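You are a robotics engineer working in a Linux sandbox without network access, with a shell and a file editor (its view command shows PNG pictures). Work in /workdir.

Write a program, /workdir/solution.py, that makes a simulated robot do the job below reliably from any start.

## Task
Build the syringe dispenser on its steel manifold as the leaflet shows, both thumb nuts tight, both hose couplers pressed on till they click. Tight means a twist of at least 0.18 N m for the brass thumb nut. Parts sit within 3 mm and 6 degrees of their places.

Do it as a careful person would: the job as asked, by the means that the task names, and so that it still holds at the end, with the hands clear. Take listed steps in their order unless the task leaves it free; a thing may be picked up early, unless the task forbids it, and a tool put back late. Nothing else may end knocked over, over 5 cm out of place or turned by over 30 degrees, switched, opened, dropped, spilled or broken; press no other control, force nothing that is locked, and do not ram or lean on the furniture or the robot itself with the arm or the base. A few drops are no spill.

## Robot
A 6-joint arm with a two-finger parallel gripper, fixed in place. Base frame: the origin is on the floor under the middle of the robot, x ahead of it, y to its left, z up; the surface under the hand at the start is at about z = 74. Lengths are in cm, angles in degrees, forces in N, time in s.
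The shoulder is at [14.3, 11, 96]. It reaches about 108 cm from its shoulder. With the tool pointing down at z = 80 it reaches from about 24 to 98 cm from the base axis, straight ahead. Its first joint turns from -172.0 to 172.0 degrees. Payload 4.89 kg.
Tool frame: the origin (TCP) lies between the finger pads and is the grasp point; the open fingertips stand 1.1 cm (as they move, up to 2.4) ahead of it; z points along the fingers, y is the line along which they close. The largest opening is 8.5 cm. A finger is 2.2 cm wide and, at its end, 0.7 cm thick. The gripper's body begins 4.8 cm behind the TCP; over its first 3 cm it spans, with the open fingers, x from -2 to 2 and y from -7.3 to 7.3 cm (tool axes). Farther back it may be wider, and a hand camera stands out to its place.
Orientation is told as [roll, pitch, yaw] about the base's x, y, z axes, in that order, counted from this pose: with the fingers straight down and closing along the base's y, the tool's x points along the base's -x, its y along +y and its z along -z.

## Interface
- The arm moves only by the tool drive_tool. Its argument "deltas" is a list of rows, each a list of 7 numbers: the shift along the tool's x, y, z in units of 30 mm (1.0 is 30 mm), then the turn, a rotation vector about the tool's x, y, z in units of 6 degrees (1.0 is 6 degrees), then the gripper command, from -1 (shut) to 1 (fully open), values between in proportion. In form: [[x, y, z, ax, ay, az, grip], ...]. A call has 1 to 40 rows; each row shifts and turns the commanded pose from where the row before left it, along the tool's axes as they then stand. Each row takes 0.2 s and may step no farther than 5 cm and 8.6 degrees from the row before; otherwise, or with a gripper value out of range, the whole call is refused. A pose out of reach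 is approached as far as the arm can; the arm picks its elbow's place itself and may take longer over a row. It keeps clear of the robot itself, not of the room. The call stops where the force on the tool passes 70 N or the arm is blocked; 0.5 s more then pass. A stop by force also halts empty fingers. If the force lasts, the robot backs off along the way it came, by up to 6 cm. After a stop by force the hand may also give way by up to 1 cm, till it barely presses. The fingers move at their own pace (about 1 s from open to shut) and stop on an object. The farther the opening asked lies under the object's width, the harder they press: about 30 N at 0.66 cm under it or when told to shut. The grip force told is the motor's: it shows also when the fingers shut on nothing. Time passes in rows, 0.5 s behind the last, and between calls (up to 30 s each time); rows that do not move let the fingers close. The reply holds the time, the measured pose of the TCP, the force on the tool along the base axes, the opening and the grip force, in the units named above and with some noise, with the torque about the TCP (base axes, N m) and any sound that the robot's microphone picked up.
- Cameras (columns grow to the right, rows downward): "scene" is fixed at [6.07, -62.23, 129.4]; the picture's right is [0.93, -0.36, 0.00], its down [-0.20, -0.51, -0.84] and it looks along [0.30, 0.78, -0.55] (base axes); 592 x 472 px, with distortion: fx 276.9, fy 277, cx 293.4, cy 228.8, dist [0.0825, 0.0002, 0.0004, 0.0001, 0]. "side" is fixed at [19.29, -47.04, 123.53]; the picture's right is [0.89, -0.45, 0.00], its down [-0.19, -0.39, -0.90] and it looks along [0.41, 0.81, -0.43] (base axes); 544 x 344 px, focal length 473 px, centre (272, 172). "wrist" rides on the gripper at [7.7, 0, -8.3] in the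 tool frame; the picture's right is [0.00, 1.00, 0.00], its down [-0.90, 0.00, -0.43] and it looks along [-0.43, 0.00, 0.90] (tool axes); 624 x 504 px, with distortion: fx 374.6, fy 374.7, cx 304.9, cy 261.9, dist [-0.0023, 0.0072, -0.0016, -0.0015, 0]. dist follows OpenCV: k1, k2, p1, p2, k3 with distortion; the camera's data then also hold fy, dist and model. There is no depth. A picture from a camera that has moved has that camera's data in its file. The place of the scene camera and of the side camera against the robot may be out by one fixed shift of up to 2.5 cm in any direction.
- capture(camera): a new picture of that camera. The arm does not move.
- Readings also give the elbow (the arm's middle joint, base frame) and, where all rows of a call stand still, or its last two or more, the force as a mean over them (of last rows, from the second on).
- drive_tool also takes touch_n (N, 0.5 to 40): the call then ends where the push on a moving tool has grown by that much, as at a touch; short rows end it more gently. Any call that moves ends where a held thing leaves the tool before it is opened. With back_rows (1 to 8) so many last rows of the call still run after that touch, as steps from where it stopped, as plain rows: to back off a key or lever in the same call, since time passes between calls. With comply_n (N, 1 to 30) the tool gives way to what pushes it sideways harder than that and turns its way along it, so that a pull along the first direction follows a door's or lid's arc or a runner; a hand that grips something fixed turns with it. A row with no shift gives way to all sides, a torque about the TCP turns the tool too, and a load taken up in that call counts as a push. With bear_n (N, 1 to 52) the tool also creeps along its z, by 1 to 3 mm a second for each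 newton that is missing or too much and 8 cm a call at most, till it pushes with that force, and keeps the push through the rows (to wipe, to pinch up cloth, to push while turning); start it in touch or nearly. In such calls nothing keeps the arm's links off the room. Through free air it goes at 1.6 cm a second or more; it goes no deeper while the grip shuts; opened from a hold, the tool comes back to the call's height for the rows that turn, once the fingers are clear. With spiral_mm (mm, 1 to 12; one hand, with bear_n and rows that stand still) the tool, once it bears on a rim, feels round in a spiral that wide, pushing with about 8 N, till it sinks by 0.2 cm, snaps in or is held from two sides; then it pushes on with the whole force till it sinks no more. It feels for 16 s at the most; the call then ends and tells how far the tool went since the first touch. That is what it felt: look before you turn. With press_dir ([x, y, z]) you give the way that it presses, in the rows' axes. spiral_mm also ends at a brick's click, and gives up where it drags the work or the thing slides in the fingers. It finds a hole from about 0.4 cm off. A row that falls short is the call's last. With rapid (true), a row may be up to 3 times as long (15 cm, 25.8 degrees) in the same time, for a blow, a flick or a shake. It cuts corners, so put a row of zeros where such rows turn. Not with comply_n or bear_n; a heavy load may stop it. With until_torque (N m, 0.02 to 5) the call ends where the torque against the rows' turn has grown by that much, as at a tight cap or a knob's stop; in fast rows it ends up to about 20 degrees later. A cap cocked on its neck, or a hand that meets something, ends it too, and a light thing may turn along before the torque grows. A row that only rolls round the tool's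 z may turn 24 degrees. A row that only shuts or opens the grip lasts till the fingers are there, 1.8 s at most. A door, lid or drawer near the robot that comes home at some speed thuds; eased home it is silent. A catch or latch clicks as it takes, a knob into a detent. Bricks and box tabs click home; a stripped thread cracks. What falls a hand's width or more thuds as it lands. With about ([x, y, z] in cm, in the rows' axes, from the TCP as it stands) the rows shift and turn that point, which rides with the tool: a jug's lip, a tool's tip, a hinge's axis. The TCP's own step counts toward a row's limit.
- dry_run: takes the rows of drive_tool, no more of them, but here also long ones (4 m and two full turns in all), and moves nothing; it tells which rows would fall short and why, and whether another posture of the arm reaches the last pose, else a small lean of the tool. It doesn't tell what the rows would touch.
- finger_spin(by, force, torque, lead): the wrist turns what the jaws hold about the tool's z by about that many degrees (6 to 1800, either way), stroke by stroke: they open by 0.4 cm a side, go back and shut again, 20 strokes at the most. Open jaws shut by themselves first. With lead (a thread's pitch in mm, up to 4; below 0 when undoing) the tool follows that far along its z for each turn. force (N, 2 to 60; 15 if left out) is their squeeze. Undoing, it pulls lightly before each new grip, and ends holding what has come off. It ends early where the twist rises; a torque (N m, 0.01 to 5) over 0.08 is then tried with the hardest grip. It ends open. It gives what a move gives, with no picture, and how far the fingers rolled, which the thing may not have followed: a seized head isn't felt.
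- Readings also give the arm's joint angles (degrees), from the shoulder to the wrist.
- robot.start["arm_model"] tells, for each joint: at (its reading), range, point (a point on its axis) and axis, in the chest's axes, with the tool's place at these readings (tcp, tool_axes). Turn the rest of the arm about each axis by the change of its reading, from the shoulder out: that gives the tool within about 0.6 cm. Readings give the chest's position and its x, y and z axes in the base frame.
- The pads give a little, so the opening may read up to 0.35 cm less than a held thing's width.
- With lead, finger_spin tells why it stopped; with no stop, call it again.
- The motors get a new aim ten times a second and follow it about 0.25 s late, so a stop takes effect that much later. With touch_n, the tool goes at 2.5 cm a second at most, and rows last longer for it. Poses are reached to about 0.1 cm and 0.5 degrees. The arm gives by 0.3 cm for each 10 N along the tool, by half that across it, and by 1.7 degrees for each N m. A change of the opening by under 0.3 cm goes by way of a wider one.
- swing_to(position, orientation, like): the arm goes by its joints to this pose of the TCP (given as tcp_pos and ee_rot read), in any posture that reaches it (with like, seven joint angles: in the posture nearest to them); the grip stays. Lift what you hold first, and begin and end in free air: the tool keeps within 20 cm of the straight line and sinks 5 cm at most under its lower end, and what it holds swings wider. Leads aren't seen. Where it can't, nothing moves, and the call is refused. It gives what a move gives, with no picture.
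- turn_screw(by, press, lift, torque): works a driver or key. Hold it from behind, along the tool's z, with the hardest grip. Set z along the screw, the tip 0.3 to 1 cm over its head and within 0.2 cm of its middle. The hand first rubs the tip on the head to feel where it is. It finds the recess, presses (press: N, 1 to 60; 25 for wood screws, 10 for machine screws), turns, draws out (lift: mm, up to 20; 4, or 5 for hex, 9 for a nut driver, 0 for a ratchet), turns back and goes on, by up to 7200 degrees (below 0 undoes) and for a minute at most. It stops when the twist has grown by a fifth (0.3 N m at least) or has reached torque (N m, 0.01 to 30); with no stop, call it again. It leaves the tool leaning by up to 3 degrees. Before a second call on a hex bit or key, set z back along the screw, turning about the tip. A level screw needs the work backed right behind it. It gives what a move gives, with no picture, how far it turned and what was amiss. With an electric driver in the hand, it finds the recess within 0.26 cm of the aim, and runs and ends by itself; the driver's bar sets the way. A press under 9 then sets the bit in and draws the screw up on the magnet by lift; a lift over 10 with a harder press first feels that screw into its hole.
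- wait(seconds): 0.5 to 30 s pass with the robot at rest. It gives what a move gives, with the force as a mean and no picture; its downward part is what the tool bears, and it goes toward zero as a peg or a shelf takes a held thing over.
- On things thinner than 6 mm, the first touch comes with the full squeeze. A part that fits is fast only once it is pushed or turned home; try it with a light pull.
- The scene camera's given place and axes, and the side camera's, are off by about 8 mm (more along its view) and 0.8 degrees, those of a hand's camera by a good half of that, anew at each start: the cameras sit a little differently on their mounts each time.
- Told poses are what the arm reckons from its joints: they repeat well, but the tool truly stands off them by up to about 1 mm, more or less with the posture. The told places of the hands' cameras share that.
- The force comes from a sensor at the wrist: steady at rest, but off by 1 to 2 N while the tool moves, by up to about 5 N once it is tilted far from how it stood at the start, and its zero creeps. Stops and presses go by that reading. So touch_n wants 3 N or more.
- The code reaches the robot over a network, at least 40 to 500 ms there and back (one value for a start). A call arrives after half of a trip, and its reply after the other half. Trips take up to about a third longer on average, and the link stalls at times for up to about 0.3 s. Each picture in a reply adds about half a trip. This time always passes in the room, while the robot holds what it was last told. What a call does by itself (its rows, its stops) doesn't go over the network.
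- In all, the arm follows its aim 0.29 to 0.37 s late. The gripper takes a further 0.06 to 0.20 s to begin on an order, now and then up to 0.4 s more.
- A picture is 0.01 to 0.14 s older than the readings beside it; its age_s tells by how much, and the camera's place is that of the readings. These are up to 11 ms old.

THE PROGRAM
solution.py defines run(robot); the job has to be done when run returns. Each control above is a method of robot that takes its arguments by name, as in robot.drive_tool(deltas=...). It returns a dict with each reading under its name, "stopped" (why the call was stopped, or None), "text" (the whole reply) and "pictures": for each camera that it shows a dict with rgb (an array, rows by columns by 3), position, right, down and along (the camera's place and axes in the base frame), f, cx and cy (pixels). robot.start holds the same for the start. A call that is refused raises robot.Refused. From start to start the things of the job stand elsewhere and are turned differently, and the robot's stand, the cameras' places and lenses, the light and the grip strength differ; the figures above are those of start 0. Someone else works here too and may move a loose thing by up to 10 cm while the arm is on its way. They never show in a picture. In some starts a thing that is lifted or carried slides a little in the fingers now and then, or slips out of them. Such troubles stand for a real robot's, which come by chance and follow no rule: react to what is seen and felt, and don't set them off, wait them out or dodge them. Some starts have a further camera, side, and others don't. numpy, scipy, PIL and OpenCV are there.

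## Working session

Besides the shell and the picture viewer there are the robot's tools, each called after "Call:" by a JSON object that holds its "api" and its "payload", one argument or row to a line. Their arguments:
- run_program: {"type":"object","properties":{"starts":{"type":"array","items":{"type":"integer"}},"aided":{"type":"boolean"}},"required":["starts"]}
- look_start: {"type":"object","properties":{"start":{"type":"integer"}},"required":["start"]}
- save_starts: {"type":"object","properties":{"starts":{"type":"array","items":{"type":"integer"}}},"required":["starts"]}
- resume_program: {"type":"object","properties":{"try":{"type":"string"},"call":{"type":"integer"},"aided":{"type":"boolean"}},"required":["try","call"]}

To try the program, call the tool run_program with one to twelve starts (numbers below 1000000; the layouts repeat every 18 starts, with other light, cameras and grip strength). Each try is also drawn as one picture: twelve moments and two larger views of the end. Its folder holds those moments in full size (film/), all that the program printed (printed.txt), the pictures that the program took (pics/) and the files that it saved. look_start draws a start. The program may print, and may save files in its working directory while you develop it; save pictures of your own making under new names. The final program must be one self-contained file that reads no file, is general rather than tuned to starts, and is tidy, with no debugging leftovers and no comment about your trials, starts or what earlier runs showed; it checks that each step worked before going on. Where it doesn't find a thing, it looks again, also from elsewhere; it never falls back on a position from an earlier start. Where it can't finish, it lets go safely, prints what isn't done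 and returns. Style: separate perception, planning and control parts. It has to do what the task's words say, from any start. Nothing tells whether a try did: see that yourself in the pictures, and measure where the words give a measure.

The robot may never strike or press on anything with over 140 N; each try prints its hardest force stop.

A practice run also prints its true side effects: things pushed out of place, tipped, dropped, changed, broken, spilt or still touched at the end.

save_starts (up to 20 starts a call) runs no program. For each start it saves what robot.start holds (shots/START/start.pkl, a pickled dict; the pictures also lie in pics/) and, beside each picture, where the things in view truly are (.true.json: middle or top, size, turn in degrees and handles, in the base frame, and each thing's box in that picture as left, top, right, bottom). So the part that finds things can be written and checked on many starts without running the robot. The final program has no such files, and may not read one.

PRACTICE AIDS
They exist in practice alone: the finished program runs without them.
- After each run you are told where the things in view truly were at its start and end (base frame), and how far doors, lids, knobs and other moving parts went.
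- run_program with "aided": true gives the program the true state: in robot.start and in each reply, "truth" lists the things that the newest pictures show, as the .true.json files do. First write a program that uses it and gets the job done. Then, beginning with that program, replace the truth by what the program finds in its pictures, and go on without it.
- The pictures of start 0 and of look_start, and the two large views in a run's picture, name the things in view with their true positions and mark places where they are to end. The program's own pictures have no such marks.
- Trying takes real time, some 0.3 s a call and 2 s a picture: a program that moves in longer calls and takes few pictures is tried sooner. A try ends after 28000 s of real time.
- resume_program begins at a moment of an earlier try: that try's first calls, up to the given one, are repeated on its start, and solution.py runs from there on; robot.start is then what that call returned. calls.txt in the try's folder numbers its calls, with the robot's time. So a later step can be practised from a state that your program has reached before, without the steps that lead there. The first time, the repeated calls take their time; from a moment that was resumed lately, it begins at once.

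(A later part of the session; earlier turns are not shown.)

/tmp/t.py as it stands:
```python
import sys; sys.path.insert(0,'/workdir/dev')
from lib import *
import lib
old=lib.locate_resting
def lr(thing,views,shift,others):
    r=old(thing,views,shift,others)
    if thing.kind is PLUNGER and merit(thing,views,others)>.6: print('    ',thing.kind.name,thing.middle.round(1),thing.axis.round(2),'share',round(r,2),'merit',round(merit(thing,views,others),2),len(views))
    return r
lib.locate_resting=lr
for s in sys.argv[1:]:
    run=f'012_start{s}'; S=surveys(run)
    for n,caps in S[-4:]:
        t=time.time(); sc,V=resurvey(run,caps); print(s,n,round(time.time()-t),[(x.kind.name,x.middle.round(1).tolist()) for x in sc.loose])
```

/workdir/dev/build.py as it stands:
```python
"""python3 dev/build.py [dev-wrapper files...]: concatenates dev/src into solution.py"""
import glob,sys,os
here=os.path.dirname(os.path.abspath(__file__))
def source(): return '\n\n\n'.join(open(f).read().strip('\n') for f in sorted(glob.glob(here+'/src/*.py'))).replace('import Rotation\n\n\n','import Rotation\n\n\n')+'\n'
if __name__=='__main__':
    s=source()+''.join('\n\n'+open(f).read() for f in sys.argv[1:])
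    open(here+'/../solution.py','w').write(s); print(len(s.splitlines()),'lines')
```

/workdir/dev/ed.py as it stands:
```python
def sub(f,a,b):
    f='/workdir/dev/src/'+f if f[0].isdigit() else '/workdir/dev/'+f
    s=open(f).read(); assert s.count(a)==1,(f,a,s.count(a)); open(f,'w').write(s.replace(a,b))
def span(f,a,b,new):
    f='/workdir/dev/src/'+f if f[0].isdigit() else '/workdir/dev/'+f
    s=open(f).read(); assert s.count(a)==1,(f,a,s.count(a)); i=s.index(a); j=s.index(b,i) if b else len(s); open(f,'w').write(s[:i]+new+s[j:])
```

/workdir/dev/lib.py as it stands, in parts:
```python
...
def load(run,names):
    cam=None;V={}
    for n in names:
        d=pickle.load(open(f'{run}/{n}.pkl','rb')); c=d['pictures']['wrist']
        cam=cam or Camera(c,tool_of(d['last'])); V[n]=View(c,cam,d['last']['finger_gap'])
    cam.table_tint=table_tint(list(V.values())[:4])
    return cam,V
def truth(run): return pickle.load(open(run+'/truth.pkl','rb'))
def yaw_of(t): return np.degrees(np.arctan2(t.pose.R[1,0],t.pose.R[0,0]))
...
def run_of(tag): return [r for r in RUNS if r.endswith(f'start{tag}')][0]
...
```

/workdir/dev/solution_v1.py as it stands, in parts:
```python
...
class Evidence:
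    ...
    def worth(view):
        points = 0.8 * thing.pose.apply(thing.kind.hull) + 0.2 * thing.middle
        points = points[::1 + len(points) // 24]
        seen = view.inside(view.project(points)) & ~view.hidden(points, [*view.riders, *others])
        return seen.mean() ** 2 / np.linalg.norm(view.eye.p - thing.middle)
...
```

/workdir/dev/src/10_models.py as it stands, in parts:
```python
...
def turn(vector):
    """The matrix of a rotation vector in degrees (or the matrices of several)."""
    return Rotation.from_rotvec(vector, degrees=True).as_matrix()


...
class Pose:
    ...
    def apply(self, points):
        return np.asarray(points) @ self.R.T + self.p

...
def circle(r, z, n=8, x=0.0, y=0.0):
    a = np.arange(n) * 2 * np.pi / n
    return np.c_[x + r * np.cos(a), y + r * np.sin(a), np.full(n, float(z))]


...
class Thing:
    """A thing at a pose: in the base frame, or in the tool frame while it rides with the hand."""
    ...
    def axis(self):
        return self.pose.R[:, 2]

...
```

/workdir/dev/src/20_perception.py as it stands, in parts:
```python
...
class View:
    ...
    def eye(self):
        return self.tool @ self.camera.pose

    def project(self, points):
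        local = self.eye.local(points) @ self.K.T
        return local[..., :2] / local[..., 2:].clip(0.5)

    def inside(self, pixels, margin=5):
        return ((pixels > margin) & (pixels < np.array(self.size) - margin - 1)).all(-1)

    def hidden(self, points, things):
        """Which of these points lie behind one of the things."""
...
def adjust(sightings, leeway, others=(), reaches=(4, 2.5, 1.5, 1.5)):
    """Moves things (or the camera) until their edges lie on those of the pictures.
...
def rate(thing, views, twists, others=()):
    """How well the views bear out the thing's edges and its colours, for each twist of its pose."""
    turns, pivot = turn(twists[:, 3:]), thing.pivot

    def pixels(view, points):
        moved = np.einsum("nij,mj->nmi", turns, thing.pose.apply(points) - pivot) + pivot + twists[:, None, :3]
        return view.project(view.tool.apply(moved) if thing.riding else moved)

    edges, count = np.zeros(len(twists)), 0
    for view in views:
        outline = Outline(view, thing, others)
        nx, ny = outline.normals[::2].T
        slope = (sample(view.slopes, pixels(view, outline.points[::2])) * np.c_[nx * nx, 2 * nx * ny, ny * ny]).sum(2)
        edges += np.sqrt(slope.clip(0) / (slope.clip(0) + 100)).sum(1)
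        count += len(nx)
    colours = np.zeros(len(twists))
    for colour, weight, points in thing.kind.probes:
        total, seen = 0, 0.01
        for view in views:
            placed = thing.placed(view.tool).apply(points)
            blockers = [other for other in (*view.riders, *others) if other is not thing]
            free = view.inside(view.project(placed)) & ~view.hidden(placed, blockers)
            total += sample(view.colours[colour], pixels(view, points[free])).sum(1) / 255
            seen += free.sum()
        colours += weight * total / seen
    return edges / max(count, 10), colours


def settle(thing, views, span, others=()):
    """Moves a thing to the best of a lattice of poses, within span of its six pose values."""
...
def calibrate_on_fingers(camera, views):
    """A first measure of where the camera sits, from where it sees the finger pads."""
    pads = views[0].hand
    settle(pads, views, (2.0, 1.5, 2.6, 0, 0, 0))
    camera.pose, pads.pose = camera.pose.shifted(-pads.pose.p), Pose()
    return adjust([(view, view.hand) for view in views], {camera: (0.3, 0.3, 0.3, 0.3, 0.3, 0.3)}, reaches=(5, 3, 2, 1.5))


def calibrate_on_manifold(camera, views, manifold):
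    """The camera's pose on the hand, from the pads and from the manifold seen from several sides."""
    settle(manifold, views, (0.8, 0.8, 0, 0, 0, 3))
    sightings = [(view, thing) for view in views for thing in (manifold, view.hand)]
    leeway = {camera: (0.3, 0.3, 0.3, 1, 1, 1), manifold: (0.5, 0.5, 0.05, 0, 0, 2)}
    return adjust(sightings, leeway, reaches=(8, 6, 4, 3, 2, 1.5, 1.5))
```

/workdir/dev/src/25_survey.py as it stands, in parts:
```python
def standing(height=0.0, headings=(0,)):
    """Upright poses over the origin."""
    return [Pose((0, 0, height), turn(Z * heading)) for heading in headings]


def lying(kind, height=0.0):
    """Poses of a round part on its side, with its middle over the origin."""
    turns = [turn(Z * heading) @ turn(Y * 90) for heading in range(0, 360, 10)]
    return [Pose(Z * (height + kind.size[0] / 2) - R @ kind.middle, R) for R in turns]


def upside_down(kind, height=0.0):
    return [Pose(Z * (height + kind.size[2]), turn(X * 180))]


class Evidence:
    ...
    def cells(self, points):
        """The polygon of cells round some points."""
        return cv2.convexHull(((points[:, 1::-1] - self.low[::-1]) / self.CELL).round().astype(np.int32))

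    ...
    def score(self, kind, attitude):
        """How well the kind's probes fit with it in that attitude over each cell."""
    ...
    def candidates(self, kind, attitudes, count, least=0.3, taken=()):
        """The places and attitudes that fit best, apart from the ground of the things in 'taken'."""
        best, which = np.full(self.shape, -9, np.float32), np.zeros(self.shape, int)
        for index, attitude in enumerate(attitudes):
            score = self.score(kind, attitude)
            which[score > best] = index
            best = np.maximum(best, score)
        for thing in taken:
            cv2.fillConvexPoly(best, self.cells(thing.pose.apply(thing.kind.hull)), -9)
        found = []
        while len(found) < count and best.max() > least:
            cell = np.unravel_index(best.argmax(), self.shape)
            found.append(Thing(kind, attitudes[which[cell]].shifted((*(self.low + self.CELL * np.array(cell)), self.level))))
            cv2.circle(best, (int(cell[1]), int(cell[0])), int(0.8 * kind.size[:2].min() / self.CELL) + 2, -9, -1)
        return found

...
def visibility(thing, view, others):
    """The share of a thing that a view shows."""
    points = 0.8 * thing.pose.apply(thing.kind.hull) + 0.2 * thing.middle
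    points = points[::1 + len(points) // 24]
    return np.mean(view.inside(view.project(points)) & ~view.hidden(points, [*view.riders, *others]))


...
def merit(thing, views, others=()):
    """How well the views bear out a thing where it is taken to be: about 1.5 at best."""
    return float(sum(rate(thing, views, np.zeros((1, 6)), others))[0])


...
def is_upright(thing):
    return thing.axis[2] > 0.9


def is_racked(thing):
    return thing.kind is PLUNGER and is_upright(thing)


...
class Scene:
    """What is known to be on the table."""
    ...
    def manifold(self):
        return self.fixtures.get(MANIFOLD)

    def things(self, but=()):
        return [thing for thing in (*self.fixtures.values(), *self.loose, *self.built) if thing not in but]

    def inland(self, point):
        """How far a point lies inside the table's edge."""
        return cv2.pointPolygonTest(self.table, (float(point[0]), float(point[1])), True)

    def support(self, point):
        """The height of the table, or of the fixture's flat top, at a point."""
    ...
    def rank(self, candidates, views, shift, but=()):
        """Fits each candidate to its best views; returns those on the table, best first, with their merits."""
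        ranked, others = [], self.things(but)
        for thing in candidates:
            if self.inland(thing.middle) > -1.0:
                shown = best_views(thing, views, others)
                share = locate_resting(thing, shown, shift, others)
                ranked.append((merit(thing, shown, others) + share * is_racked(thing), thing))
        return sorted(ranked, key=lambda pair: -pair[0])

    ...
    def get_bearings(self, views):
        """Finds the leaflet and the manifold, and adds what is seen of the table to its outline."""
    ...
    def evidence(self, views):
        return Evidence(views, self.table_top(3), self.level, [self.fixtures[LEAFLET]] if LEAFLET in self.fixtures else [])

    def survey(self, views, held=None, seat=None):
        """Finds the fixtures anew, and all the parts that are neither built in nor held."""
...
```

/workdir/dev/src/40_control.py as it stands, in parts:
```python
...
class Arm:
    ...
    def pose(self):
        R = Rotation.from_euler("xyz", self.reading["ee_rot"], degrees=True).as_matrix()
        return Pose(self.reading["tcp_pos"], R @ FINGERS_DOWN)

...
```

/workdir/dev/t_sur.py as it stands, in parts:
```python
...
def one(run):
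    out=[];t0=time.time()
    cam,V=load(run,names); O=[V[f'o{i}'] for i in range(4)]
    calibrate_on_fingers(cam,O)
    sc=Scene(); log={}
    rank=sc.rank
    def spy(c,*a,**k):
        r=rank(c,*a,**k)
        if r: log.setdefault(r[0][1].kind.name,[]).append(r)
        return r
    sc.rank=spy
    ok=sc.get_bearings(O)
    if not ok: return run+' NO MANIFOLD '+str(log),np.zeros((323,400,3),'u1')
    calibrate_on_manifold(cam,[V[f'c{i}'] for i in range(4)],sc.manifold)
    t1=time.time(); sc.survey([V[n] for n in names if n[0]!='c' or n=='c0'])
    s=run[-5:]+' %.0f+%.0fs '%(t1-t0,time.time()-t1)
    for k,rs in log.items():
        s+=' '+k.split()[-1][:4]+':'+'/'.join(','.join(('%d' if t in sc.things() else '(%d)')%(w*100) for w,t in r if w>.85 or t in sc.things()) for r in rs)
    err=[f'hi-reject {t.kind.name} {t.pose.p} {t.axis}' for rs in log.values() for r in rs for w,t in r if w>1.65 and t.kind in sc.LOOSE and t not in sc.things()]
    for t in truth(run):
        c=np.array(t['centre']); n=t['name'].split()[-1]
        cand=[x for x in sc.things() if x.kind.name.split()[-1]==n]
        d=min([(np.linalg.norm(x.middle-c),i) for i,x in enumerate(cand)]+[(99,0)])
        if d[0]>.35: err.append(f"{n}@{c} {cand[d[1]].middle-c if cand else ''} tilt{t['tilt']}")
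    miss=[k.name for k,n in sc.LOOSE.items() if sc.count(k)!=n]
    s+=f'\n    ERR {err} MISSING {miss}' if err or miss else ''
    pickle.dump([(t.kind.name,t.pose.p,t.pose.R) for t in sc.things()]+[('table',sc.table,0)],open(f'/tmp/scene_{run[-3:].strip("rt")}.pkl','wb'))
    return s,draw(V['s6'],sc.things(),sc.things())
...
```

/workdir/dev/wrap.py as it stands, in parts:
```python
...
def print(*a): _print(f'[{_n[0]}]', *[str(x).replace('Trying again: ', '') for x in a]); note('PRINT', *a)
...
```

```bash
cd /workdir/dev; python3 t_sur.py > /tmp/sur_before.txt; cat > /tmp/e.py <<'E'
import sys; sys.path.insert(0,'/workdir/dev')
from ed import *
f='25_survey.py'
span(f,'def lying(kind, height=0.0):','def upside_down','''def lying(kind, height=0.0):
    """Poses of a round part on its side, with its middle over the origin. A plunger rests on its tip and collar."""
    R = turn(Y * (84 if kind is PLUNGER else 90))
    side = Pose((-R[0] @ kind.middle, 0, height - (kind.hull @ R[2]).min()), R)
    return [Pose(R=turn(Z * heading)) @ side for heading in range(0, 360, 10)]


''')
sub(f,'''        for thing in taken:
            cv2.fillConvexPoly(best, self.cells(thing.pose.apply(thing.kind.hull)), -9)
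''','''        for thing in taken:
            border_width = 5.0 if thing.kind is LEAFLET else 0.0
            ground = thing.pose.apply(thing.kind.hull)[:, None] + circle(border_width, 0.0)
            cv2.fillConvexPoly(best, self.cells(ground.reshape(-1, 3)), -9)
'''.replace('5.0','2.0'))
sub('20_perception.py','''            free = view.inside(view.project(placed)) & ~view.hidden(placed, blockers)
''','''            free = view.inside(view.project(placed)) & ~view.hidden(placed, blockers)
            if weight < 0:
                free &= ~view.hidden(2 * placed - view.eye.p, [thing])
''')
E
python3 /tmp/e.py; python3 t_sur.py > /tmp/sur_after.txt; cut -c1-420 /tmp/sur_before.txt | head -12; echo; cut -c1-420 /tmp/sur_after.txt;  python3 /tmp/t.py 6 | cut -c1-250
```

```text
tart0 2+9s  leaf:(178),(178),(178)/175,(175),(175),(175) mani:161,(87)/(164),(164) boar:165,(91) rest:151,(86) rack:129 plat:191 bar:194 slee:150,(150),146,(146) barr:158,153,(152),150,148,(130),(124),(109),(104) nut:191,189 coup:168 coup:169 ring:180,179,177,176,(96),(94),(85) plun:164,154,150,146
tart1 2+8s  leaf:(177),(177),(177)/174,(174),(174),(173) mani:168/(166),(166) boar:158,(97) rest:154 rack:135 plat:195 bar:180 slee:155,(154),143,(143) barr:163,(162),147,147,143,(119),(117),(115) nut:192,192 coup:172 coup:174 ring:183,182,179,174,(98),(98) plun:155,152,150,146
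tart2 2+9s  leaf:(182),(182),(182)/180,(180),(180),(180) mani:161/(164),(164) boar:167,(94) rest:145 rack:127 plat:193 bar:195 slee:145,(145),133,(132) barr:151,(151),140,137,137,(130),(122),(112),(105),(100),(90) nut:190,183 coup:171 coup:176 ring:179,179,178,178,(102),(92),(91) plun:151,150,148,142
tart5 2+9s  leaf:(181),(181),(181)/178,(178),(178),(178) mani:166/(166),(166) boar:160,(89),(85) rest:144 rack:125 plat:189 bar:193 slee:154,(152),148,(148),(101) barr:157,156,147,138,(125),(122),(116),(105),(100) nut:190,186 coup:166 coup:166 ring:176,175,173,173,(85) plun:153,150,150,147
rt201 2+8s  leaf:(173),(173),(173)/176,(176),(176),(176) mani:165,(86)/(165),(165) boar:164,(88) rest:149 rack:128 plat:191 bar:195 slee:154,(154),140,(140) barr:145,145,145,142,(115),(112),(106),(106),(89) nut:192,188 coup:170 coup:171 ring:182,181,180,173,(95),(95),(94) plun:149,143,136,136
rt202 2+8s  leaf:(174),(174)/172,(172),(170),(170) mani:165/(167),(166) boar:164 rest:145 rack:122 plat:192 bar:195 slee:153,(153),138,(137) barr:156,151,148,147,(121),(115),(114),(111) nut:190,179 coup:176 coup:171 ring:180,179,178,178,(101) plun:156,152,151,147
rt204 2+9s  leaf:(178),(178),(178)/177,(177),(177),(177) mani:168/(170),(170) boar:170 rest:149 rack:132 plat:194 bar:195 slee:149,(148),147,(147),(94) barr:160,159,154,140,(118),(118),(116),(105),(103),(86) nut:195,187 coup:178 coup:172 ring:184,184,182,181,(94),(88),(88) plun:162,162,155,149
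rt205 2+10s  leaf:(178),(178),(178)/174,(174),(174),(174) mani:159,(95),(92)/(163),(162),(86) boar:156,(92),(88) rest:152 rack:125 plat:192 bar:195 slee:150,(150),125,(87) barr:169,(161),157,(132),131,(100)/139,(126) nut:190,179 coup:172 coup:174 ring:182,179,177,(177),(92),(86) plun:149,149,146,143
    ERR ['hi-reject seal ring [58.58 20.62 74.  ] [0. 0. 1.]', 'ring@[58.6 20.6 74.5] [-2.37 -6.23  0.  ] tilt0', 'barrel@[81.5 62.6 77.2] [-0.6  -0.23  0.95] tilt0'] MISSING []
rt206 2+8s  leaf:(180),(180),(180)/179,(179),(179),(179) mani:166,(91),(89)/(167),(167) boar:168,(97) rest:143 rack:130 plat:193 bar:195 slee:153,(153),147,(147) barr:161,160,157,152,(134),(132),(131),(128),(94),(90) nut:185,180 coup:179 coup:171 ring:184,183,182,181,(107),(100),(99) plun:167,162,157,154
rt207 2+9s  leaf:(175),(175),(175)/179,(179),(179),(179) mani:163,(92)/(164),(163) boar:167 rest:150 rack:127 plat:192 bar:195 slee:154,(154),139,(139) barr:158,155,155,(145),141,(137),(129),(129),(121) nut:192,191 coup:176 coup:175 ring:179,178,176,(98) plun:162,160,155,152
rt208 2+8s  leaf:(178),(178),(178)/174,(174),(174),(174) mani:165,(87)/(166),(165) boar:173,(103) rest:132,(99) rack:132 plat:191 bar:193 slee:153,(153),152,(149) barr:147,146,145,145,(145),(126),(122),(116),(116),(116),(112),(89),(86) nut:183,177 coup:174 coup:175 ring:183,183,182,181,(106) plun:168,167,166,161

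tart0 2+8s  leaf:(181),(181),(181)/177,(177),(177),(177) mani:161,(87)/(164),(164) boar:165,(91) rest:151,(113) rack:168 plat:191 bar:194 slee:179,(179),173,(173) barr:184,180,177,(177),165,(150),(148),(122),(120),(86) nut:191,189 coup:168 coup:169 ring:180,179,177,176,(100),(98),(85) plun:168,154,152,147
    ERR ['hi-reject spacer sleeve [70.27 45.74 75.2 ] [0. 0. 1.]', 'hi-reject spacer sleeve [76.19 44.72 75.2 ] [0. 0. 1.]', 'hi-reject barrel [74.97 65.28 74.  ] [0. 0. 1.]'] MISSING []
tart1 2+8s  leaf:(180),(180),(180)/178,(177),(177),(177) mani:169/(167),(167) boar:158,(97) rest:154 rack:170 plat:195 bar:180 slee:170,(169),165,(165),(89),(86) barr:172,(172),167,158,157,(131),(128),(126),(91) nut:192,192 coup:172 coup:176 ring:183,182,179,174,(98),(98) plun:156,153,149,149
    ERR ['hi-reject spacer sleeve [ 52.87 -15.65  75.2 ] [0. 0. 1.]', 'hi-reject spacer sleeve [ 58.83 -14.95  75.2 ] [0. 0. 1.]', 'hi-reject barrel [53.55 -5.13 75.  ] [0. 0. 1.]'] MISSING []
tart2 2+8s  leaf:(188),(188),(188)/186,(186),(186),(186) mani:161/(164),(164) boar:167,(94) rest:145 rack:167 plat:193 bar:195 slee:175,(175),156,(156),(102) barr:175,(174),166,(159),147,146,(142),(118),(109),(109),(90),(87) nut:190,183 coup:171 coup:176 ring:179,179,178,178,(100),(92),(91) plun:152,152,149,144
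    ERR ['hi-reject spacer sleeve [72.73 40.37 75.2 ] [0. 0. 1.]', 'hi-reject barrel [80.16 57.62 74.  ] [0. 0. 1.]'] MISSING []
tart5 2+8s  leaf:(187),(187),(187)/183,(183),(183),(183) mani:166/(167),(166) boar:160,(89),(85) rest:144 rack:160 plat:189 bar:193 slee:178,(177),170,(170),(111) barr:176,173,170,161,(140),(136),(129),(128),(122),(120),(86) nut:190,186 coup:166 coup:168 ring:176,175,173,173,(85) plun:154,151,151,151
    ERR ['hi-reject spacer sleeve [59.4  33.57 75.2 ] [0. 0. 1.]', 'hi-reject spacer sleeve [65.4  33.58 75.2 ] [0. 0. 1.]'] MISSING []
rt201 2+8s  leaf:(177),(177),(177)/180,(180),(180),(180) mani:165,(87)/(165),(165) boar:164,(88) rest:149 rack:164 plat:191 bar:195 slee:178,(178),163,(163) barr:161,160,159,159,(125),(122),(120),(119),(89) nut:192,188 coup:172 coup:176 ring:182,181,180,173,(95),(95),(94) plun:149,145,142,139
    ERR ['hi-reject spacer sleeve [66.16 39.6  75.2 ] [0. 0. 1.]'] MISSING []
rt202 2+8s  leaf:(178),(178)/176,(176),(175),(175) mani:165/(167),(166) boar:164 rest:145 rack:158 plat:192 bar:195 slee:176,(176),159,(156) barr:168,167,165,157,(136),(130),(124),(123) nut:190,179 coup:176 coup:179 ring:180,179,178,178,(104) plun:159,153,152,148
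    ERR ['hi-reject spacer sleeve [68.91 25.   75.2 ] [0. 0. 1.]'] MISSING []
rt204 2+8s  leaf:(182),(182),(182)/182,(182),(182),(182) mani:168/(170),(170) boar:170 rest:149 rack:168 plat:194 bar:195 slee:174,(170),165,(165),(113) barr:183,179,173,152,(141),(134),(125),(123),(111),(97),(96),(96) nut:195,187 coup:181 coup:172 ring:184,184,182,181,(94),(88),(88) plun:166,162,157,155
    ERR ['hi-reject spacer sleeve [69.48 33.47 75.2 ] [0. 0. 1.]', 'hi-reject spacer sleeve [75.46 33.46 75.2 ] [0. 0. 1.]'] MISSING []
rt205 2+9s  leaf:(182),(182),(182)/178,(178),(178),(178) mani:159,(95),(92)/(163),(162),(86) boar:156,(92),(88) rest:152 rack:162 plat:192 bar:195 slee:179,(179),146,(96) barr:191,(184),175,155,(146),(113)/157,(145) nut:190,179 coup:172 coup:176 ring:182,179,177,(177),(92),(86) plun:153,150,150,147
    ERR ['hi-reject spacer sleeve [79.59 42.22 75.2 ] [0. 0. 1.]', 'hi-reject barrel [78.66 54.48 75.  ] [0. 0. 1.]', 'hi-reject seal ring [58.58 20.62 74.  ] [0. 0. 1.]', 'ring@[58.6 20.6 74.5] [-2.37 -6.23  0.  ] tilt0', 'barrel@[81.5 62.6 77.2] [-0.6  -0.23  0.95] tilt0'] MISSING []
rt206 2+8s  leaf:(184),(184),(184)/182,(182),(182),(182) mani:166,(91),(89)/(167),(167) boar:168,(97) rest:143 rack:167 plat:193 bar:195 slee:182,(182),176,(176),(96) barr:180,173,171,163,(151),(141),(138),(137),(107),(102),(93) nut:185,180 coup:184 coup:171 ring:184,183,182,181,(107),(101),(99) plun:167,162,158,158
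    ERR ['hi-reject spacer sleeve [75.85 49.22 75.2 ] [0. 0. 1.]', 'hi-reject spacer sleeve [81.86 49.34 75.2 ] [0. 0. 1.]'] MISSING []
rt207 2+7s  leaf:(182),(182),(182)/183,(183),(183),(183) mani:164,(92)/(164),(164) boar:167 rest:150,(93) rack:162 plat:192 bar:195 slee:176,(176),162,(162) barr:183,179,171,(170),170,(162),(158),(151),(140),(98),(96) nut:192,191 coup:176 coup:178 ring:179,178,178,(97) plun:167,160,156,152
    ERR ['hi-reject spacer sleeve [74.34 33.98 75.2 ] [0. 0. 1.]', 'hi-reject barrel [87.56 23.4  74.  ] [0. 0. 1.]'] MISSING []
rt208 2+7s  leaf:(181),(181),(181)/179,(179),(179),(179) mani:165,(87)/(166),(165) boar:173,(103) rest:132,(116) rack:164 plat:191 bar:193 slee:179,(179),178,(175) barr:170,169,(168),166,163,(143),(137),(131),(130),(130),(128),(101),(97) nut:183,177 coup:182 coup:175 ring:183,183,182,181,(114),(108) plun:176,176,172,161
    ERR ['hi-reject spacer sleeve [79.44 43.57 75.2 ] [0. 0. 1.]', 'hi-reject spacer sleeve [85.43 43.56 75.2 ] [0. 0. 1.]', 'hi-reject barrel [89.26 36.95 74.  ] [0. 0. 1.]'] MISSING []
rt209 2+7s  leaf:(174),(174),(174)/175,(175),(175),(175) mani:166/(167),(167) boar:167,(88) rest:154 rack:167,(127),(94) plat:194 bar:188 slee:180,(179),171,(171) barr:177,170,161,154,(141),(127),(120),(119),(107),(104) nut:194,192 coup:170 coup:171 ring:183,182,182,179 plun:154,152,152,143
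    ERR ['hi-reject spacer sleeve [59.49 28.53 75.2 ] [0. 0. 1.]', 'hi-reject spacer sleeve [65.49 28.53 75.2 ] [0. 0. 1.]'] MISSING []
rt210 2+7s  leaf:(185),(185),(185)/184,(183),(183),(183) mani:161,(89)/(161),(159),(86) boar:161 rest:141,(88) rack:161 plat:189 bar:191 slee:179,(179),169,(169) barr:171,159,(155),149,139,(130),(115),(101),(94) nut:189,188 coup:171,(146) coup:164 ring:175,175,170,(91),(86)/ plun:143,142,134,132
    ERR ['hi-reject spacer sleeve [66.41 41.79 75.2 ] [0. 0. 1.]', 'hi-reject spacer sleeve [72.14 43.52 75.2 ] [0. 0. 1.]', 'barrel@[60.  35.  78.1] [-0.04 -0.02 -0.95] tilt0', 'ring@[60.4 34.7 74.5] [4.3  0.15 0.  ] tilt0'] MISSING ['seal ring']
rt211 2+7s  leaf:(178),(178),(178)/183,(183),(183),(183) mani:168,(86)/(168),(167) boar:170,(86) rest:147 rack:170,(112),(91) plat:193 bar:195 slee:182,(180),172,(172) barr:183,181,177,172,(146),(141),(139),(135),(105),(102),(98) nut:191,179 coup:177,(96) coup:174 ring:181,181,179,176,(91),(85) plun:161,159,157,153
    ERR ['hi-reject spacer sleeve [63.84 47.96 75.2 ] [0. 0. 1.]', 'hi-reject spacer sleeve [69.78 47.27 75.2 ] [0. 0. 1.]'] MISSING []
rt212 2+7s  leaf:(187),(187),(187)/185,(185),(185),(185) mani:171,(95)/(172),(172) boar:176,(97) rest:162 rack:175,(119),(117) plat:195 bar:190 slee:174,(174),171,(171),(97) barr:169,168,168,(165),164,(161),(135),(134),(130),(94) nut:194,187 coup:181 coup:173 ring:187,186,186,185,(104),(98) plun:174,171,165,163
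    ERR ['hi-reject spacer sleeve [61.46 31.77 75.2 ] [0. 0. 1.]', 'hi-reject spacer sleeve [55.81 33.77 75.2 ] [0. 0. 1.]', 'hi-reject barrel [72.   46.69 74.88] [-0.8  -0.6   0.02]'] MISSING []
rt214 2+7s  leaf:(185),(185),(185)/183,(183),(183),(183) mani:172,(102)/(172),(172) boar:173,(107) rest:119 rack:172 plat:195 bar:193 slee:177,(177),166,(166),(103),(95),(92) barr:176,175,(174),172,167,(151),(150),(144),(123),(121),(119),(116),(113),(87) nut:186,178 coup:180 coup:182 ring:188,187,186,185,(136),(117),(107) plun:188,184,178,172
    ERR ['hi-reject spacer sleeve [74.47 43.61 75.2 ] [0. 0. 1.]', 'hi-reject spacer sleeve [80.47 43.63 75.2 ] [0. 0. 1.]', 'hi-reject barrel [80.44 49.05 75.  ] [0. 0. 1.]'] MISSING []
     plunger [ 76.9 -20.2  77.8] [0. 0. 1.] share 0.65 merit 0.85 7
     plunger [ 77.8 -15.6  77.8] [0. 0. 1.] share 0.7 merit 0.76 7
     plunger [ 78.6 -11.1  77.8] [0. 0. 1.] share 0.72 merit 0.74 7
6 33 9 [('clamp plate', [66.6, -15.6, 75.8]), ('drive bar', [59.8, -13.9, 76.0]), ('spacer sleeve', [69.6, 33.6, 78.4]), ('spacer sleeve', [75.6, 33.6, 78.4]), ('barrel', [80.9, 35.1, 77.1]), ('barrel', [76.3, 29.6, 77.1]), ('barrel', [73.3, 53.5, 77
     plunger [ 77.  -20.2  77.8] [0. 0. 1.] share 0.72 merit 0.83 7
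     plunger [ 77.8 -15.6  77.8] [0. 0. 1.] share 0.68 merit 0.84 7
6 419 5 [('drive bar', [59.8, -13.8, 76.0]), ('plunger', [77.0, -20.2, 77.8]), ('plunger', [77.8, -15.6, 77.8])]
     plunger [ 77.  -20.2  77.8] [0. 0. 1.] share 0.7 merit 0.76 7
     plunger [ 77.8 -15.6  77.8] [0. 0. 1.] share 0.63 merit 0.72 7
     plunger [ 80.9 -35.   74.6] [-0.4   0.9   0.16] share 0.75 merit 1.41 7
     plunger [106.   -5.5  74.7] [-0.77 -0.6   0.21] share 0.35 merit 1.12 7
     plunger [105.2  28.7  74.6] [-0.86  0.47  0.2 ] share 0.23 merit 0.63 7
     plunger [ 81.6 -36.6  74.6] [-0.35  0.94 -0.  ] share 0.47 merit 1.17 7
     plunger [110.  -39.6  77.3] [0. 0. 1.] share 0.22 merit 0.62 7
6 458 6 [('drive bar', [59.8, -13.9, 76.0]), ('plunger', [77.0, -20.2, 77.8]), ('plunger', [77.8, -15.6, 77.8]), ('plunger', [80.9, -35.0, 74.6])]
     plunger [ 76.9 -20.2  77.8] [0. 0. 1.] share 0.73 merit 0.79 7
     plunger [ 80.9 -35.   74.4] [-0.41  0.9   0.16] share 0.6 merit 1.43 7
     plunger [ 81.5 -36.3  74.5] [-0.35  0.93  0.11] share 0.56 merit 1.14 7
     plunger [ 79.8 -32.7  74.4] [ 0.38 -0.9   0.2 ] share 0.31 merit 0.76 7
     plunger [105.4  33.8  74.7] [-0.98  0.11  0.16] share 0.4 merit 1.3 7
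     plunger [111.2  58.3  77.3] [0. 0. 1.] share 0.28 merit 0.68 7
6 488 6 [('drive bar', [59.8, -13.9, 76.0]), ('plunger', [76.9, -20.2, 77.8]), ('plunger', [80.9, -35.0, 74.4])]
```

```bash
cd /workdir/dev; grep -A1 rt210 /tmp/sur_before.txt | cut -c1-400; cat > /tmp/t3.py <<'E'
import sys; sys.path.insert(0,'/workdir/dev')
from lib import *
import lib
names='o0 o1 o2 o3 c0 c1 c2 c3 s0 s1 s2 s3 s4 s5 s6 s7'.split()
old=lib.locate_resting
def lr(thing,views,shift,others):
    p0=thing.pose.p.copy(); r=old(thing,views,shift,others)
    if thing.kind is BARREL and merit(thing,views,others)>1.1: 
        e,c=rate(thing,views,np.zeros((1,6)),others)
        tw=Thing(BARREL,thing.pose); sh=0
        if is_upright(thing):
            settle(tw,views,(0.4,0.4,1.2,0,0,0),others); sh=adjust([(v,tw) for v in views],{tw:(.2,.2,.2,0,0,0)},others)
        print('    ',p0.round(1),thing.pose.p.round(1),thing.axis.round(2),'share',round(r,2),'edges',e.round(2),'col',c.round(2),'free z',tw.pose.p.round(2),round(sh,2),[round(visibility(thing,v,others),1) for v in views])
    return r
lib.locate_resting=lr
for tag in sys.argv[1:]:
    run=run_of(tag); cam,V=load(run,names); O=[V[f'o{i}'] for i in range(4)]
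    calibrate_on_fingers(cam,O); sc=Scene(); sc.get_bearings(O); calibrate_on_manifold(cam,[V[f'c{i}'] for i in range(4)],sc.manifold); sc.level=sc.manifold.pose.p[2]
    print(tag,[t['centre'] for t in truth(run) if 'barrel' in t['name']])
    sc.survey([V[n] for n in names if n[0]!='c' or n=='c0'])
E
python3 /tmp/t3.py 210 205
```

```text
rt210 2+9s  leaf:(181),(181),(181)/179,(178),(177),(177) mani:161,(89)/(160),(159),(86) boar:161 rest:141 rack:121 plat:189 bar:191 slee:153,(153),144,(144) barr:147,146,(145),142,134,(109),(106),(96) nut:189,188 coup:171,(146) coup:164 ring:175,175,170,(91) plun:141,139,132,129
    ERR ['ring@[60.4 34.7 74.5] [-0.47  0.23  0.  ] tilt0'] MISSING []
210 [[54.8, 56.8, 77.2], [60.0, 35.0, 78.1], [81.8, 47.0, 77.2], [53.7, 26.8, 77.2]]
     [60.  34.7 73.9] [60.  35.  73.9] [0. 0. 1.] share 0.51 edges [0.7] col [0.9] free z [59.95 34.96 74.21] 0.59 [np.float64(1.0), np.float64(1.0), np.float64(1.0), np.float64(1.0), np.float64(1.0), np.float64(1.0), np.float64(1.0)]
     [81.6 46.7 73.9] [81.8 46.9 73.9] [0. 0. 1.] share 0.69 edges [0.77] col [1.01] free z [81.79 46.91 73.61] 0.73 [np.float64(1.0), np.float64(1.0), np.float64(1.0), np.float64(1.0), np.float64(1.0), np.float64(1.0), np.float64(0.5)]
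     [54.6 56.3 73.9] [54.8 56.8 73.9] [0. 0. 1.] share 0.75 edges [0.77] col [0.76] free z [54.76 56.72 73.32] 0.69 [np.float64(1.0), np.float64(1.0), np.float64(1.0), np.float64(1.0), np.float64(1.0), np.float64(1.0), np.float64(0.0)]
     [53.4 26.6 73.9] [53.7 26.8 73.9] [0. 0. 1.] share 0.72 edges [0.7] col [0.71] free z [53.65 26.82 73.92] 0.71 [np.float64(1.0), np.float64(1.0), np.float64(1.0), np.float64(1.0), np.float64(1.0), np.float64(1.0), np.float64(1.0)]
     [59.7 35.3 74.9] [59.9 34.9 74.9] [0. 0. 1.] share 0.71 edges [0.72] col [0.86] free z [59.96 34.98 74.25] 0.64 [np.float64(1.0), np.float64(1.0), np.float64(1.0), np.float64(1.0), np.float64(1.0), np.float64(1.0), np.float64(1.0)]
     [81.  46.4 74.9] [81.2 46.3 74.9] [0. 0. 1.] share 0.47 edges [0.59] col [0.83] free z [81.79 46.9  73.7 ] 0.72 [np.float64(1.0), np.float64(1.0), np.float64(1.0), np.float64(1.0), np.float64(1.0), np.float64(1.0), np.float64(0.5)]
     [54.3 56.6 74.9] [54.7 56.7 74.9] [0. 0. 1.] share 0.54 edges [0.64] col [0.57] free z [54.76 56.74 73.63] 0.73 [np.float64(1.0), np.float64(1.0), np.float64(1.0), np.float64(1.0), np.float64(1.0), np.float64(1.0), np.float64(0.0)]
205 [[60.5, 26.2, 77.2], [78.7, 54.5, 78.3], [81.5, 62.6, 77.2], [68.5, 61.7, 77.2]]
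     [68.4 61.4 73.9] [68.4 61.7 73.9] [0. 0. 1.] share 0.68 edges [0.79] col [0.96] free z [68.48 61.71 73.69] 0.71 [np.float64(1.0), np.float64(1.0), np.float64(1.0), np.float64(1.0), np.float64(1.0), np.float64(1.0), np.float64(1.0)]
     [81.9 62.6 73.9] [81.4 62.6 73.9] [0. 0. 1.] share 0.68 edges [0.79] col [1.] free z [81.49 62.61 74.18] 0.73 [np.float64(1.0), np.float64(1.0), np.float64(1.0), np.float64(1.0), np.float64(1.0), np.float64(1.0), np.float64(0.8)]
     [60.3 26.  73.9] [60.5 26.2 73.9] [0. 0. 1.] share 0.69 edges [0.74] col [0.82] free z [60.52 26.23 73.66] 0.68 [np.float64(1.0), np.float64(1.0), np.float64(1.0), np.float64(1.0), np.float64(1.0), np.float64(1.0), np.float64(1.0)]
     [79.2 54.5 75.1] [78.8 54.5 75.1] [0. 0. 1.] share 0.62 edges [0.8] col [1.1] free z [78.7  54.48 75.37] 0.74 [np.float64(1.0), np.float64(1.0), np.float64(1.0), np.float64(1.0), np.float64(1.0), np.float64(1.0), np.float64(1.0)]
     [77.4 54.2 75.1] [78.  54.1 75.1] [0. 0. 1.] share 0.4 edges [0.61] col [0.88] free z [78.67 54.47 75.41] 0.73 [np.float64(1.0), np.float64(1.0), np.float64(1.0), np.float64(1.0), np.float64(1.0), np.float64(1.0), np.float64(1.0)]
     [79.2 54.5 74.9] [78.7 54.5 74.9] [0. 0. 1.] share 0.77 edges [0.79] col [1.05] free z [78.69 54.48 75.4 ] 0.74 [np.float64(1.0), np.float64(1.0), np.float64(1.0), np.float64(1.0), np.float64(1.0), np.float64(1.0), np.float64(1.0)]
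     [68.1 61.4 74.9] [68.3 61.6 74.9] [0. 0. 1.] share 0.52 edges [0.66] col [0.82] free z [68.5  61.72 73.73] 0.7 [np.float64(1.0), np.float64(1.0), np.float64(1.0), np.float64(1.0), np.float64(1.0), np.float64(0.9), np.float64(1.0)]
     [81.  62.3 74.9] [81.  62.4 74.9] [0. 0. 1.] share 0.46 edges [0.64] col [0.93] free z [81.49 62.61 74.18] 0.73 [np.float64(1.0), np.float64(1.0), np.float64(1.0), np.float64(1.0), np.float64(1.0), np.float64(1.0), np.float64(0.6)]
     [60.3 26.3 74.9] [60.5 26.2 74.9] [0. 0. 1.] share 0.51 edges [0.57] col [0.6] free z [60.52 26.22 74.09] 0.71 [np.float64(1.0), np.float64(1.0), np.float64(1.0), np.float64(1.0), np.float64(1.0), np.float64(1.0), np.float64(1.0)]
```

```bash
cd /workdir/dev; cat > /tmp/e.py <<'E'
import sys; sys.path.insert(0,'/workdir/dev')
from ed import *
f='25_survey.py'
sub(f,'''        """Fits each candidate to its best views; returns those on the table, best first, with their merits."""''',
'''        """Fits each candidate to its best views; returns those on the table, best first, with their worth.

        That is their merit, more or less for the share of edges found. A racked plunger is grey on grey.
        """''')
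sub(f,'merit(thing, shown, others) + share * is_racked(thing)','merit(thing, shown, others) + share - 0.6 + 0.75 * is_racked(thing)')
sub('t_sur.py',"""err=[f'hi-reject {t.kind.name} {t.pose.p} {t.axis}' for rs in log.values() for r in rs for w,t in r if w>1.65 and t.kind in sc.LOOSE and t not in sc.things()]""",
"""err=[f'hi-reject {t.kind.name} {t.pose.p} {t.axis} {w:.2f}' for rs in log.values() for r in rs for w,t in r if w>t.kind.convincing and t.kind in sc.LOOSE and min(np.linalg.norm(t.middle-x.middle) for x in sc.things())>2]""")
sub('t_sur.py',"for w,t in r if w>.85 or t in sc.things())","for w,t in r if w>.85 and min(np.linalg.norm(t.middle-x.middle) for x in sc.things())>2 or t in sc.things())")
E
python3 /tmp/e.py; python3 t_sur.py | cut -c1-330
```

```text
tart0 2+7s  leaf:/199 mani:187/ boar:190 rest:139 rack:200 plat:215 bar:216 slee:214,206 barr:202,195,190,178,(115),(105) nut:223,218 coup:189 coup:177 ring:203,201,193,188 plun:183,169,167,162
tart1 2+7s  leaf:/208 mani:197/ boar:183 rest:146 rack:206 plat:226 bar:212 slee:199,196 barr:194,179,174,170 nut:217,211 coup:197 coup:212 ring:211,210,207,205 plun:171,168,164,164
tart2 2+7s  leaf:/224 mani:184/ boar:198 rest:135 rack:199 plat:225 bar:224 slee:210,188 barr:186,186,165,162,(134) nut:218,212 coup:204 coup:203 ring:210,209,206,203 plun:167,167,164,159
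    ERR ['hi-reject barrel [67.03 38.63 74.79] [ 1.   -0.06  0.03] 1.35'] MISSING []
tart5 2+8s  leaf:/216 mani:183/ boar:180 rest:127 rack:192 plat:213 bar:216 slee:201,198,(104) barr:195,190,185,179,(102) nut:215,207 coup:175 coup:180 ring:196,195,189,186 plun:169,166,166,166
rt201 2+7s  leaf:/218 mani:190/ boar:195 rest:138 rack:198 plat:219 bar:225 slee:214,194 barr:177,175,174,167 nut:225,221 coup:203 coup:208 ring:211,210,208,203 plun:164,160,157,154
rt202 2+7s  leaf:/212 mani:181/ boar:192 rest:135 rack:193 plat:226 bar:231 slee:214,194 barr:192,188,186,181 nut:225,215 coup:211 coup:215 ring:212,212,211,211 plun:174,168,167,163
rt204 2+8s  leaf:/218 mani:192/ boar:201 rest:140 rack:202 plat:223 bar:226 slee:211,201,(97) barr:195,192,183,169 nut:224,222 coup:218 coup:203 ring:215,215,214,214 plun:181,177,172,170
rt205 2+9s  leaf:/213 mani:186/ boar:184 rest:142 rack:196 plat:223 bar:218 slee:216,170 barr:200,186,139/169 nut:227,214 coup:202 coup:210 ring:209,206,204,(202) plun:168,165,165,162
    ERR ['hi-reject seal ring [56.23 14.37 74.  ] [0. 0. 1.] 2.03', 'barrel@[81.5 62.6 77.2] [-0.6  -0.23  0.95] tilt0', 'ring@[56.2 14.4 74.5] [2.38 6.22 0.  ] tilt0'] MISSING []
rt206 2+7s  leaf:/212 mani:194/ boar:196 rest:138 rack:200 plat:224 bar:225 slee:218,204 barr:201,193,192,181,(101) nut:222,208 coup:223 coup:198 ring:216,213,213,205 plun:182,177,173,173
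rt207 2+7s  leaf:/218 mani:189/ boar:190 rest:147 rack:197 plat:227 bar:227 slee:201,185 barr:199,195,190,188 nut:219,216 coup:206 coup:208 ring:210,204,196 plun:182,175,171,167
rt208 2+7s  leaf:/216 mani:192/ boar:209 rest:118 rack:195 plat:216 bar:223 slee:214,210 barr:191,186,174,173,(116) nut:222,209 coup:220 coup:209 ring:216,216,215,215,(86) plun:191,191,187,176
rt209 2+7s  leaf:/202 mani:191/ boar:193 rest:146 rack:204,(125) plat:230 bar:221 slee:216,207 barr:186,185,177,176,(113),(92) nut:226,222 coup:202 coup:201 ring:210,210,207,207 plun:169,167,167,158
rt210 2+7s  leaf:/221 mani:179/ boar:183 rest:128 rack:188 plat:205 bar:205 slee:207,194 barr:183,165,165,151 nut:213,211 coup:185,(121) coup:179 ring:193,192,191 plun:158,157,149,147
    ERR ['ring@[60.4 34.7 74.5] [-0.45  0.27  0.  ] tilt0'] MISSING []
rt211 2+7s  leaf:/222 mani:195/ boar:207 rest:139 rack:206,(108) plat:224 bar:226 slee:219,208 barr:200,194,193,191,(87) nut:220,216 coup:215 coup:207 ring:214,212,212,209 plun:176,174,172,168
rt212 2+7s  leaf:/222 mani:199/ boar:209 rest:154 rack:211,(122),(100) plat:230 bar:223 slee:211,209 barr:200,196,188,180,(152),(140) nut:225,211 coup:215 coup:207 ring:223,220,219,216,(97) plun:189,186,180,178
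    ERR ['hi-reject barrel [72.   46.69 74.88] [-0.8  -0.6   0.02] 1.53', 'hi-reject barrel [69.14 29.49 74.93] [-0.95  0.32 -0.04] 1.41'] MISSING []
rt214 2+7s  leaf:/212 mani:193/ boar:201 rest:110 rack:203 plat:224 bar:226 slee:210,194 barr:195,187,184,179,(108),(107),(99) nut:214,213 coup:209 coup:218 ring:218,217,213,209,(129),(93) plun:203,199,193,187
```

```bash
cd /workdir/dev; sed -i 's/; sc.level=sc.manifold.pose.p\[2\]//; s/,\[round(visibility(thing,v,others),1) for v in views\])/)/' /tmp/t3.py; python3 /tmp/t3.py 205
```

```text
205 [[60.5, 26.2, 77.2], [78.7, 54.5, 78.3], [81.5, 62.6, 77.2], [68.5, 61.7, 77.2]]
     [68.4 61.4 74. ] [68.5 61.7 74. ] [0. 0. 1.] share 0.71 edges [0.78] col [0.97] free z [68.51 61.71 74.15] 0.79
     [78.9 54.2 75.2] [78.7 54.5 75.2] [0. 0. 1.] share 0.65 edges [0.8] col [1.11] free z [78.69 54.48 75.4 ] 0.74
     [78.9 54.2 75. ] [78.7 54.5 75. ] [0. 0. 1.] share 0.76 edges [0.8] col [1.05] free z [78.68 54.48 75.41] 0.75
     [67.8 61.4 75. ] [68.2 61.5 75. ] [0. 0. 1.] share 0.48 edges [0.65] col [0.81] free z [68.51 61.72 74.07] 0.73
     [80.7 62.3 75. ] [80.9 62.4 75. ] [0. 0. 1.] share 0.45 edges [0.62] col [0.93] free z [81.48 62.61 74.19] 0.73
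     [60.3 26.3 75. ] [60.5 26.2 75. ] [0. 0. 1.] share 0.5 edges [0.55] col [0.58] free z [60.52 26.22 74.02] 0.71
     [60.3 26.  74. ] [60.5 26.2 74. ] [0. 0. 1.] share 0.71 edges [0.74] col [0.84] free z [60.53 26.22 74.01] 0.7
     [60.3 26.3 80.3] [60.5 26.2 79.6] [ 0.01  0.   -1.  ] share 0.72 edges [0.74] col [0.72] free z [60.5  26.22 79.64] 0
```

```bash
cd /workdir/dev; cat >> /tmp/t3.py <<'E'
    ev=sc.evidence([V[n] for n in names if n[0]!='c' or n=='c0'])
    s=ev.score(BARREL,standing(0)[0])
    for t in ev.candidates(BARREL,standing(0),10): c=((t.pose.p[:2]-ev.low)/ev.CELL).round().astype(int); print(t.pose.p,s[c[0],c[1]],sc.support(t.middle),sc.inland(t.middle))
    print(sc.fixtures[BOARD].pose.p, yaw_of(sc.fixtures[BOARD]))
E
python3 /tmp/t3.py 205 | tail -11
```

```text
[116.4 -18.1  74. ] 0.9409467 74.0 1.5
[116.4 -16.   74. ] 0.9409467 74.0 1.5
[116.4 -13.9  74. ] 0.9115349 74.0 1.5
[116.4 -11.8  74. ] 0.8919271 74.0 1.5
[68.4 61.4 74. ] 0.78355753 74.0 19.5
[79.2 54.5 74. ] 0.76884234 75.2 29.099998474121094
[116.4  -9.7  74. ] 0.7537879 74.0 1.4980181865214703
[81.6 62.6 74. ] 0.7373647 74.0 20.999996185302734
[60.3 26.  74. ] 0.72960883 74.0 11.400001525878906
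[116.4  -7.6  74. ] 0.5862299 74.0 1.4911102579805255
[82.41 47.77 74.  ] 91.12724795446147
```

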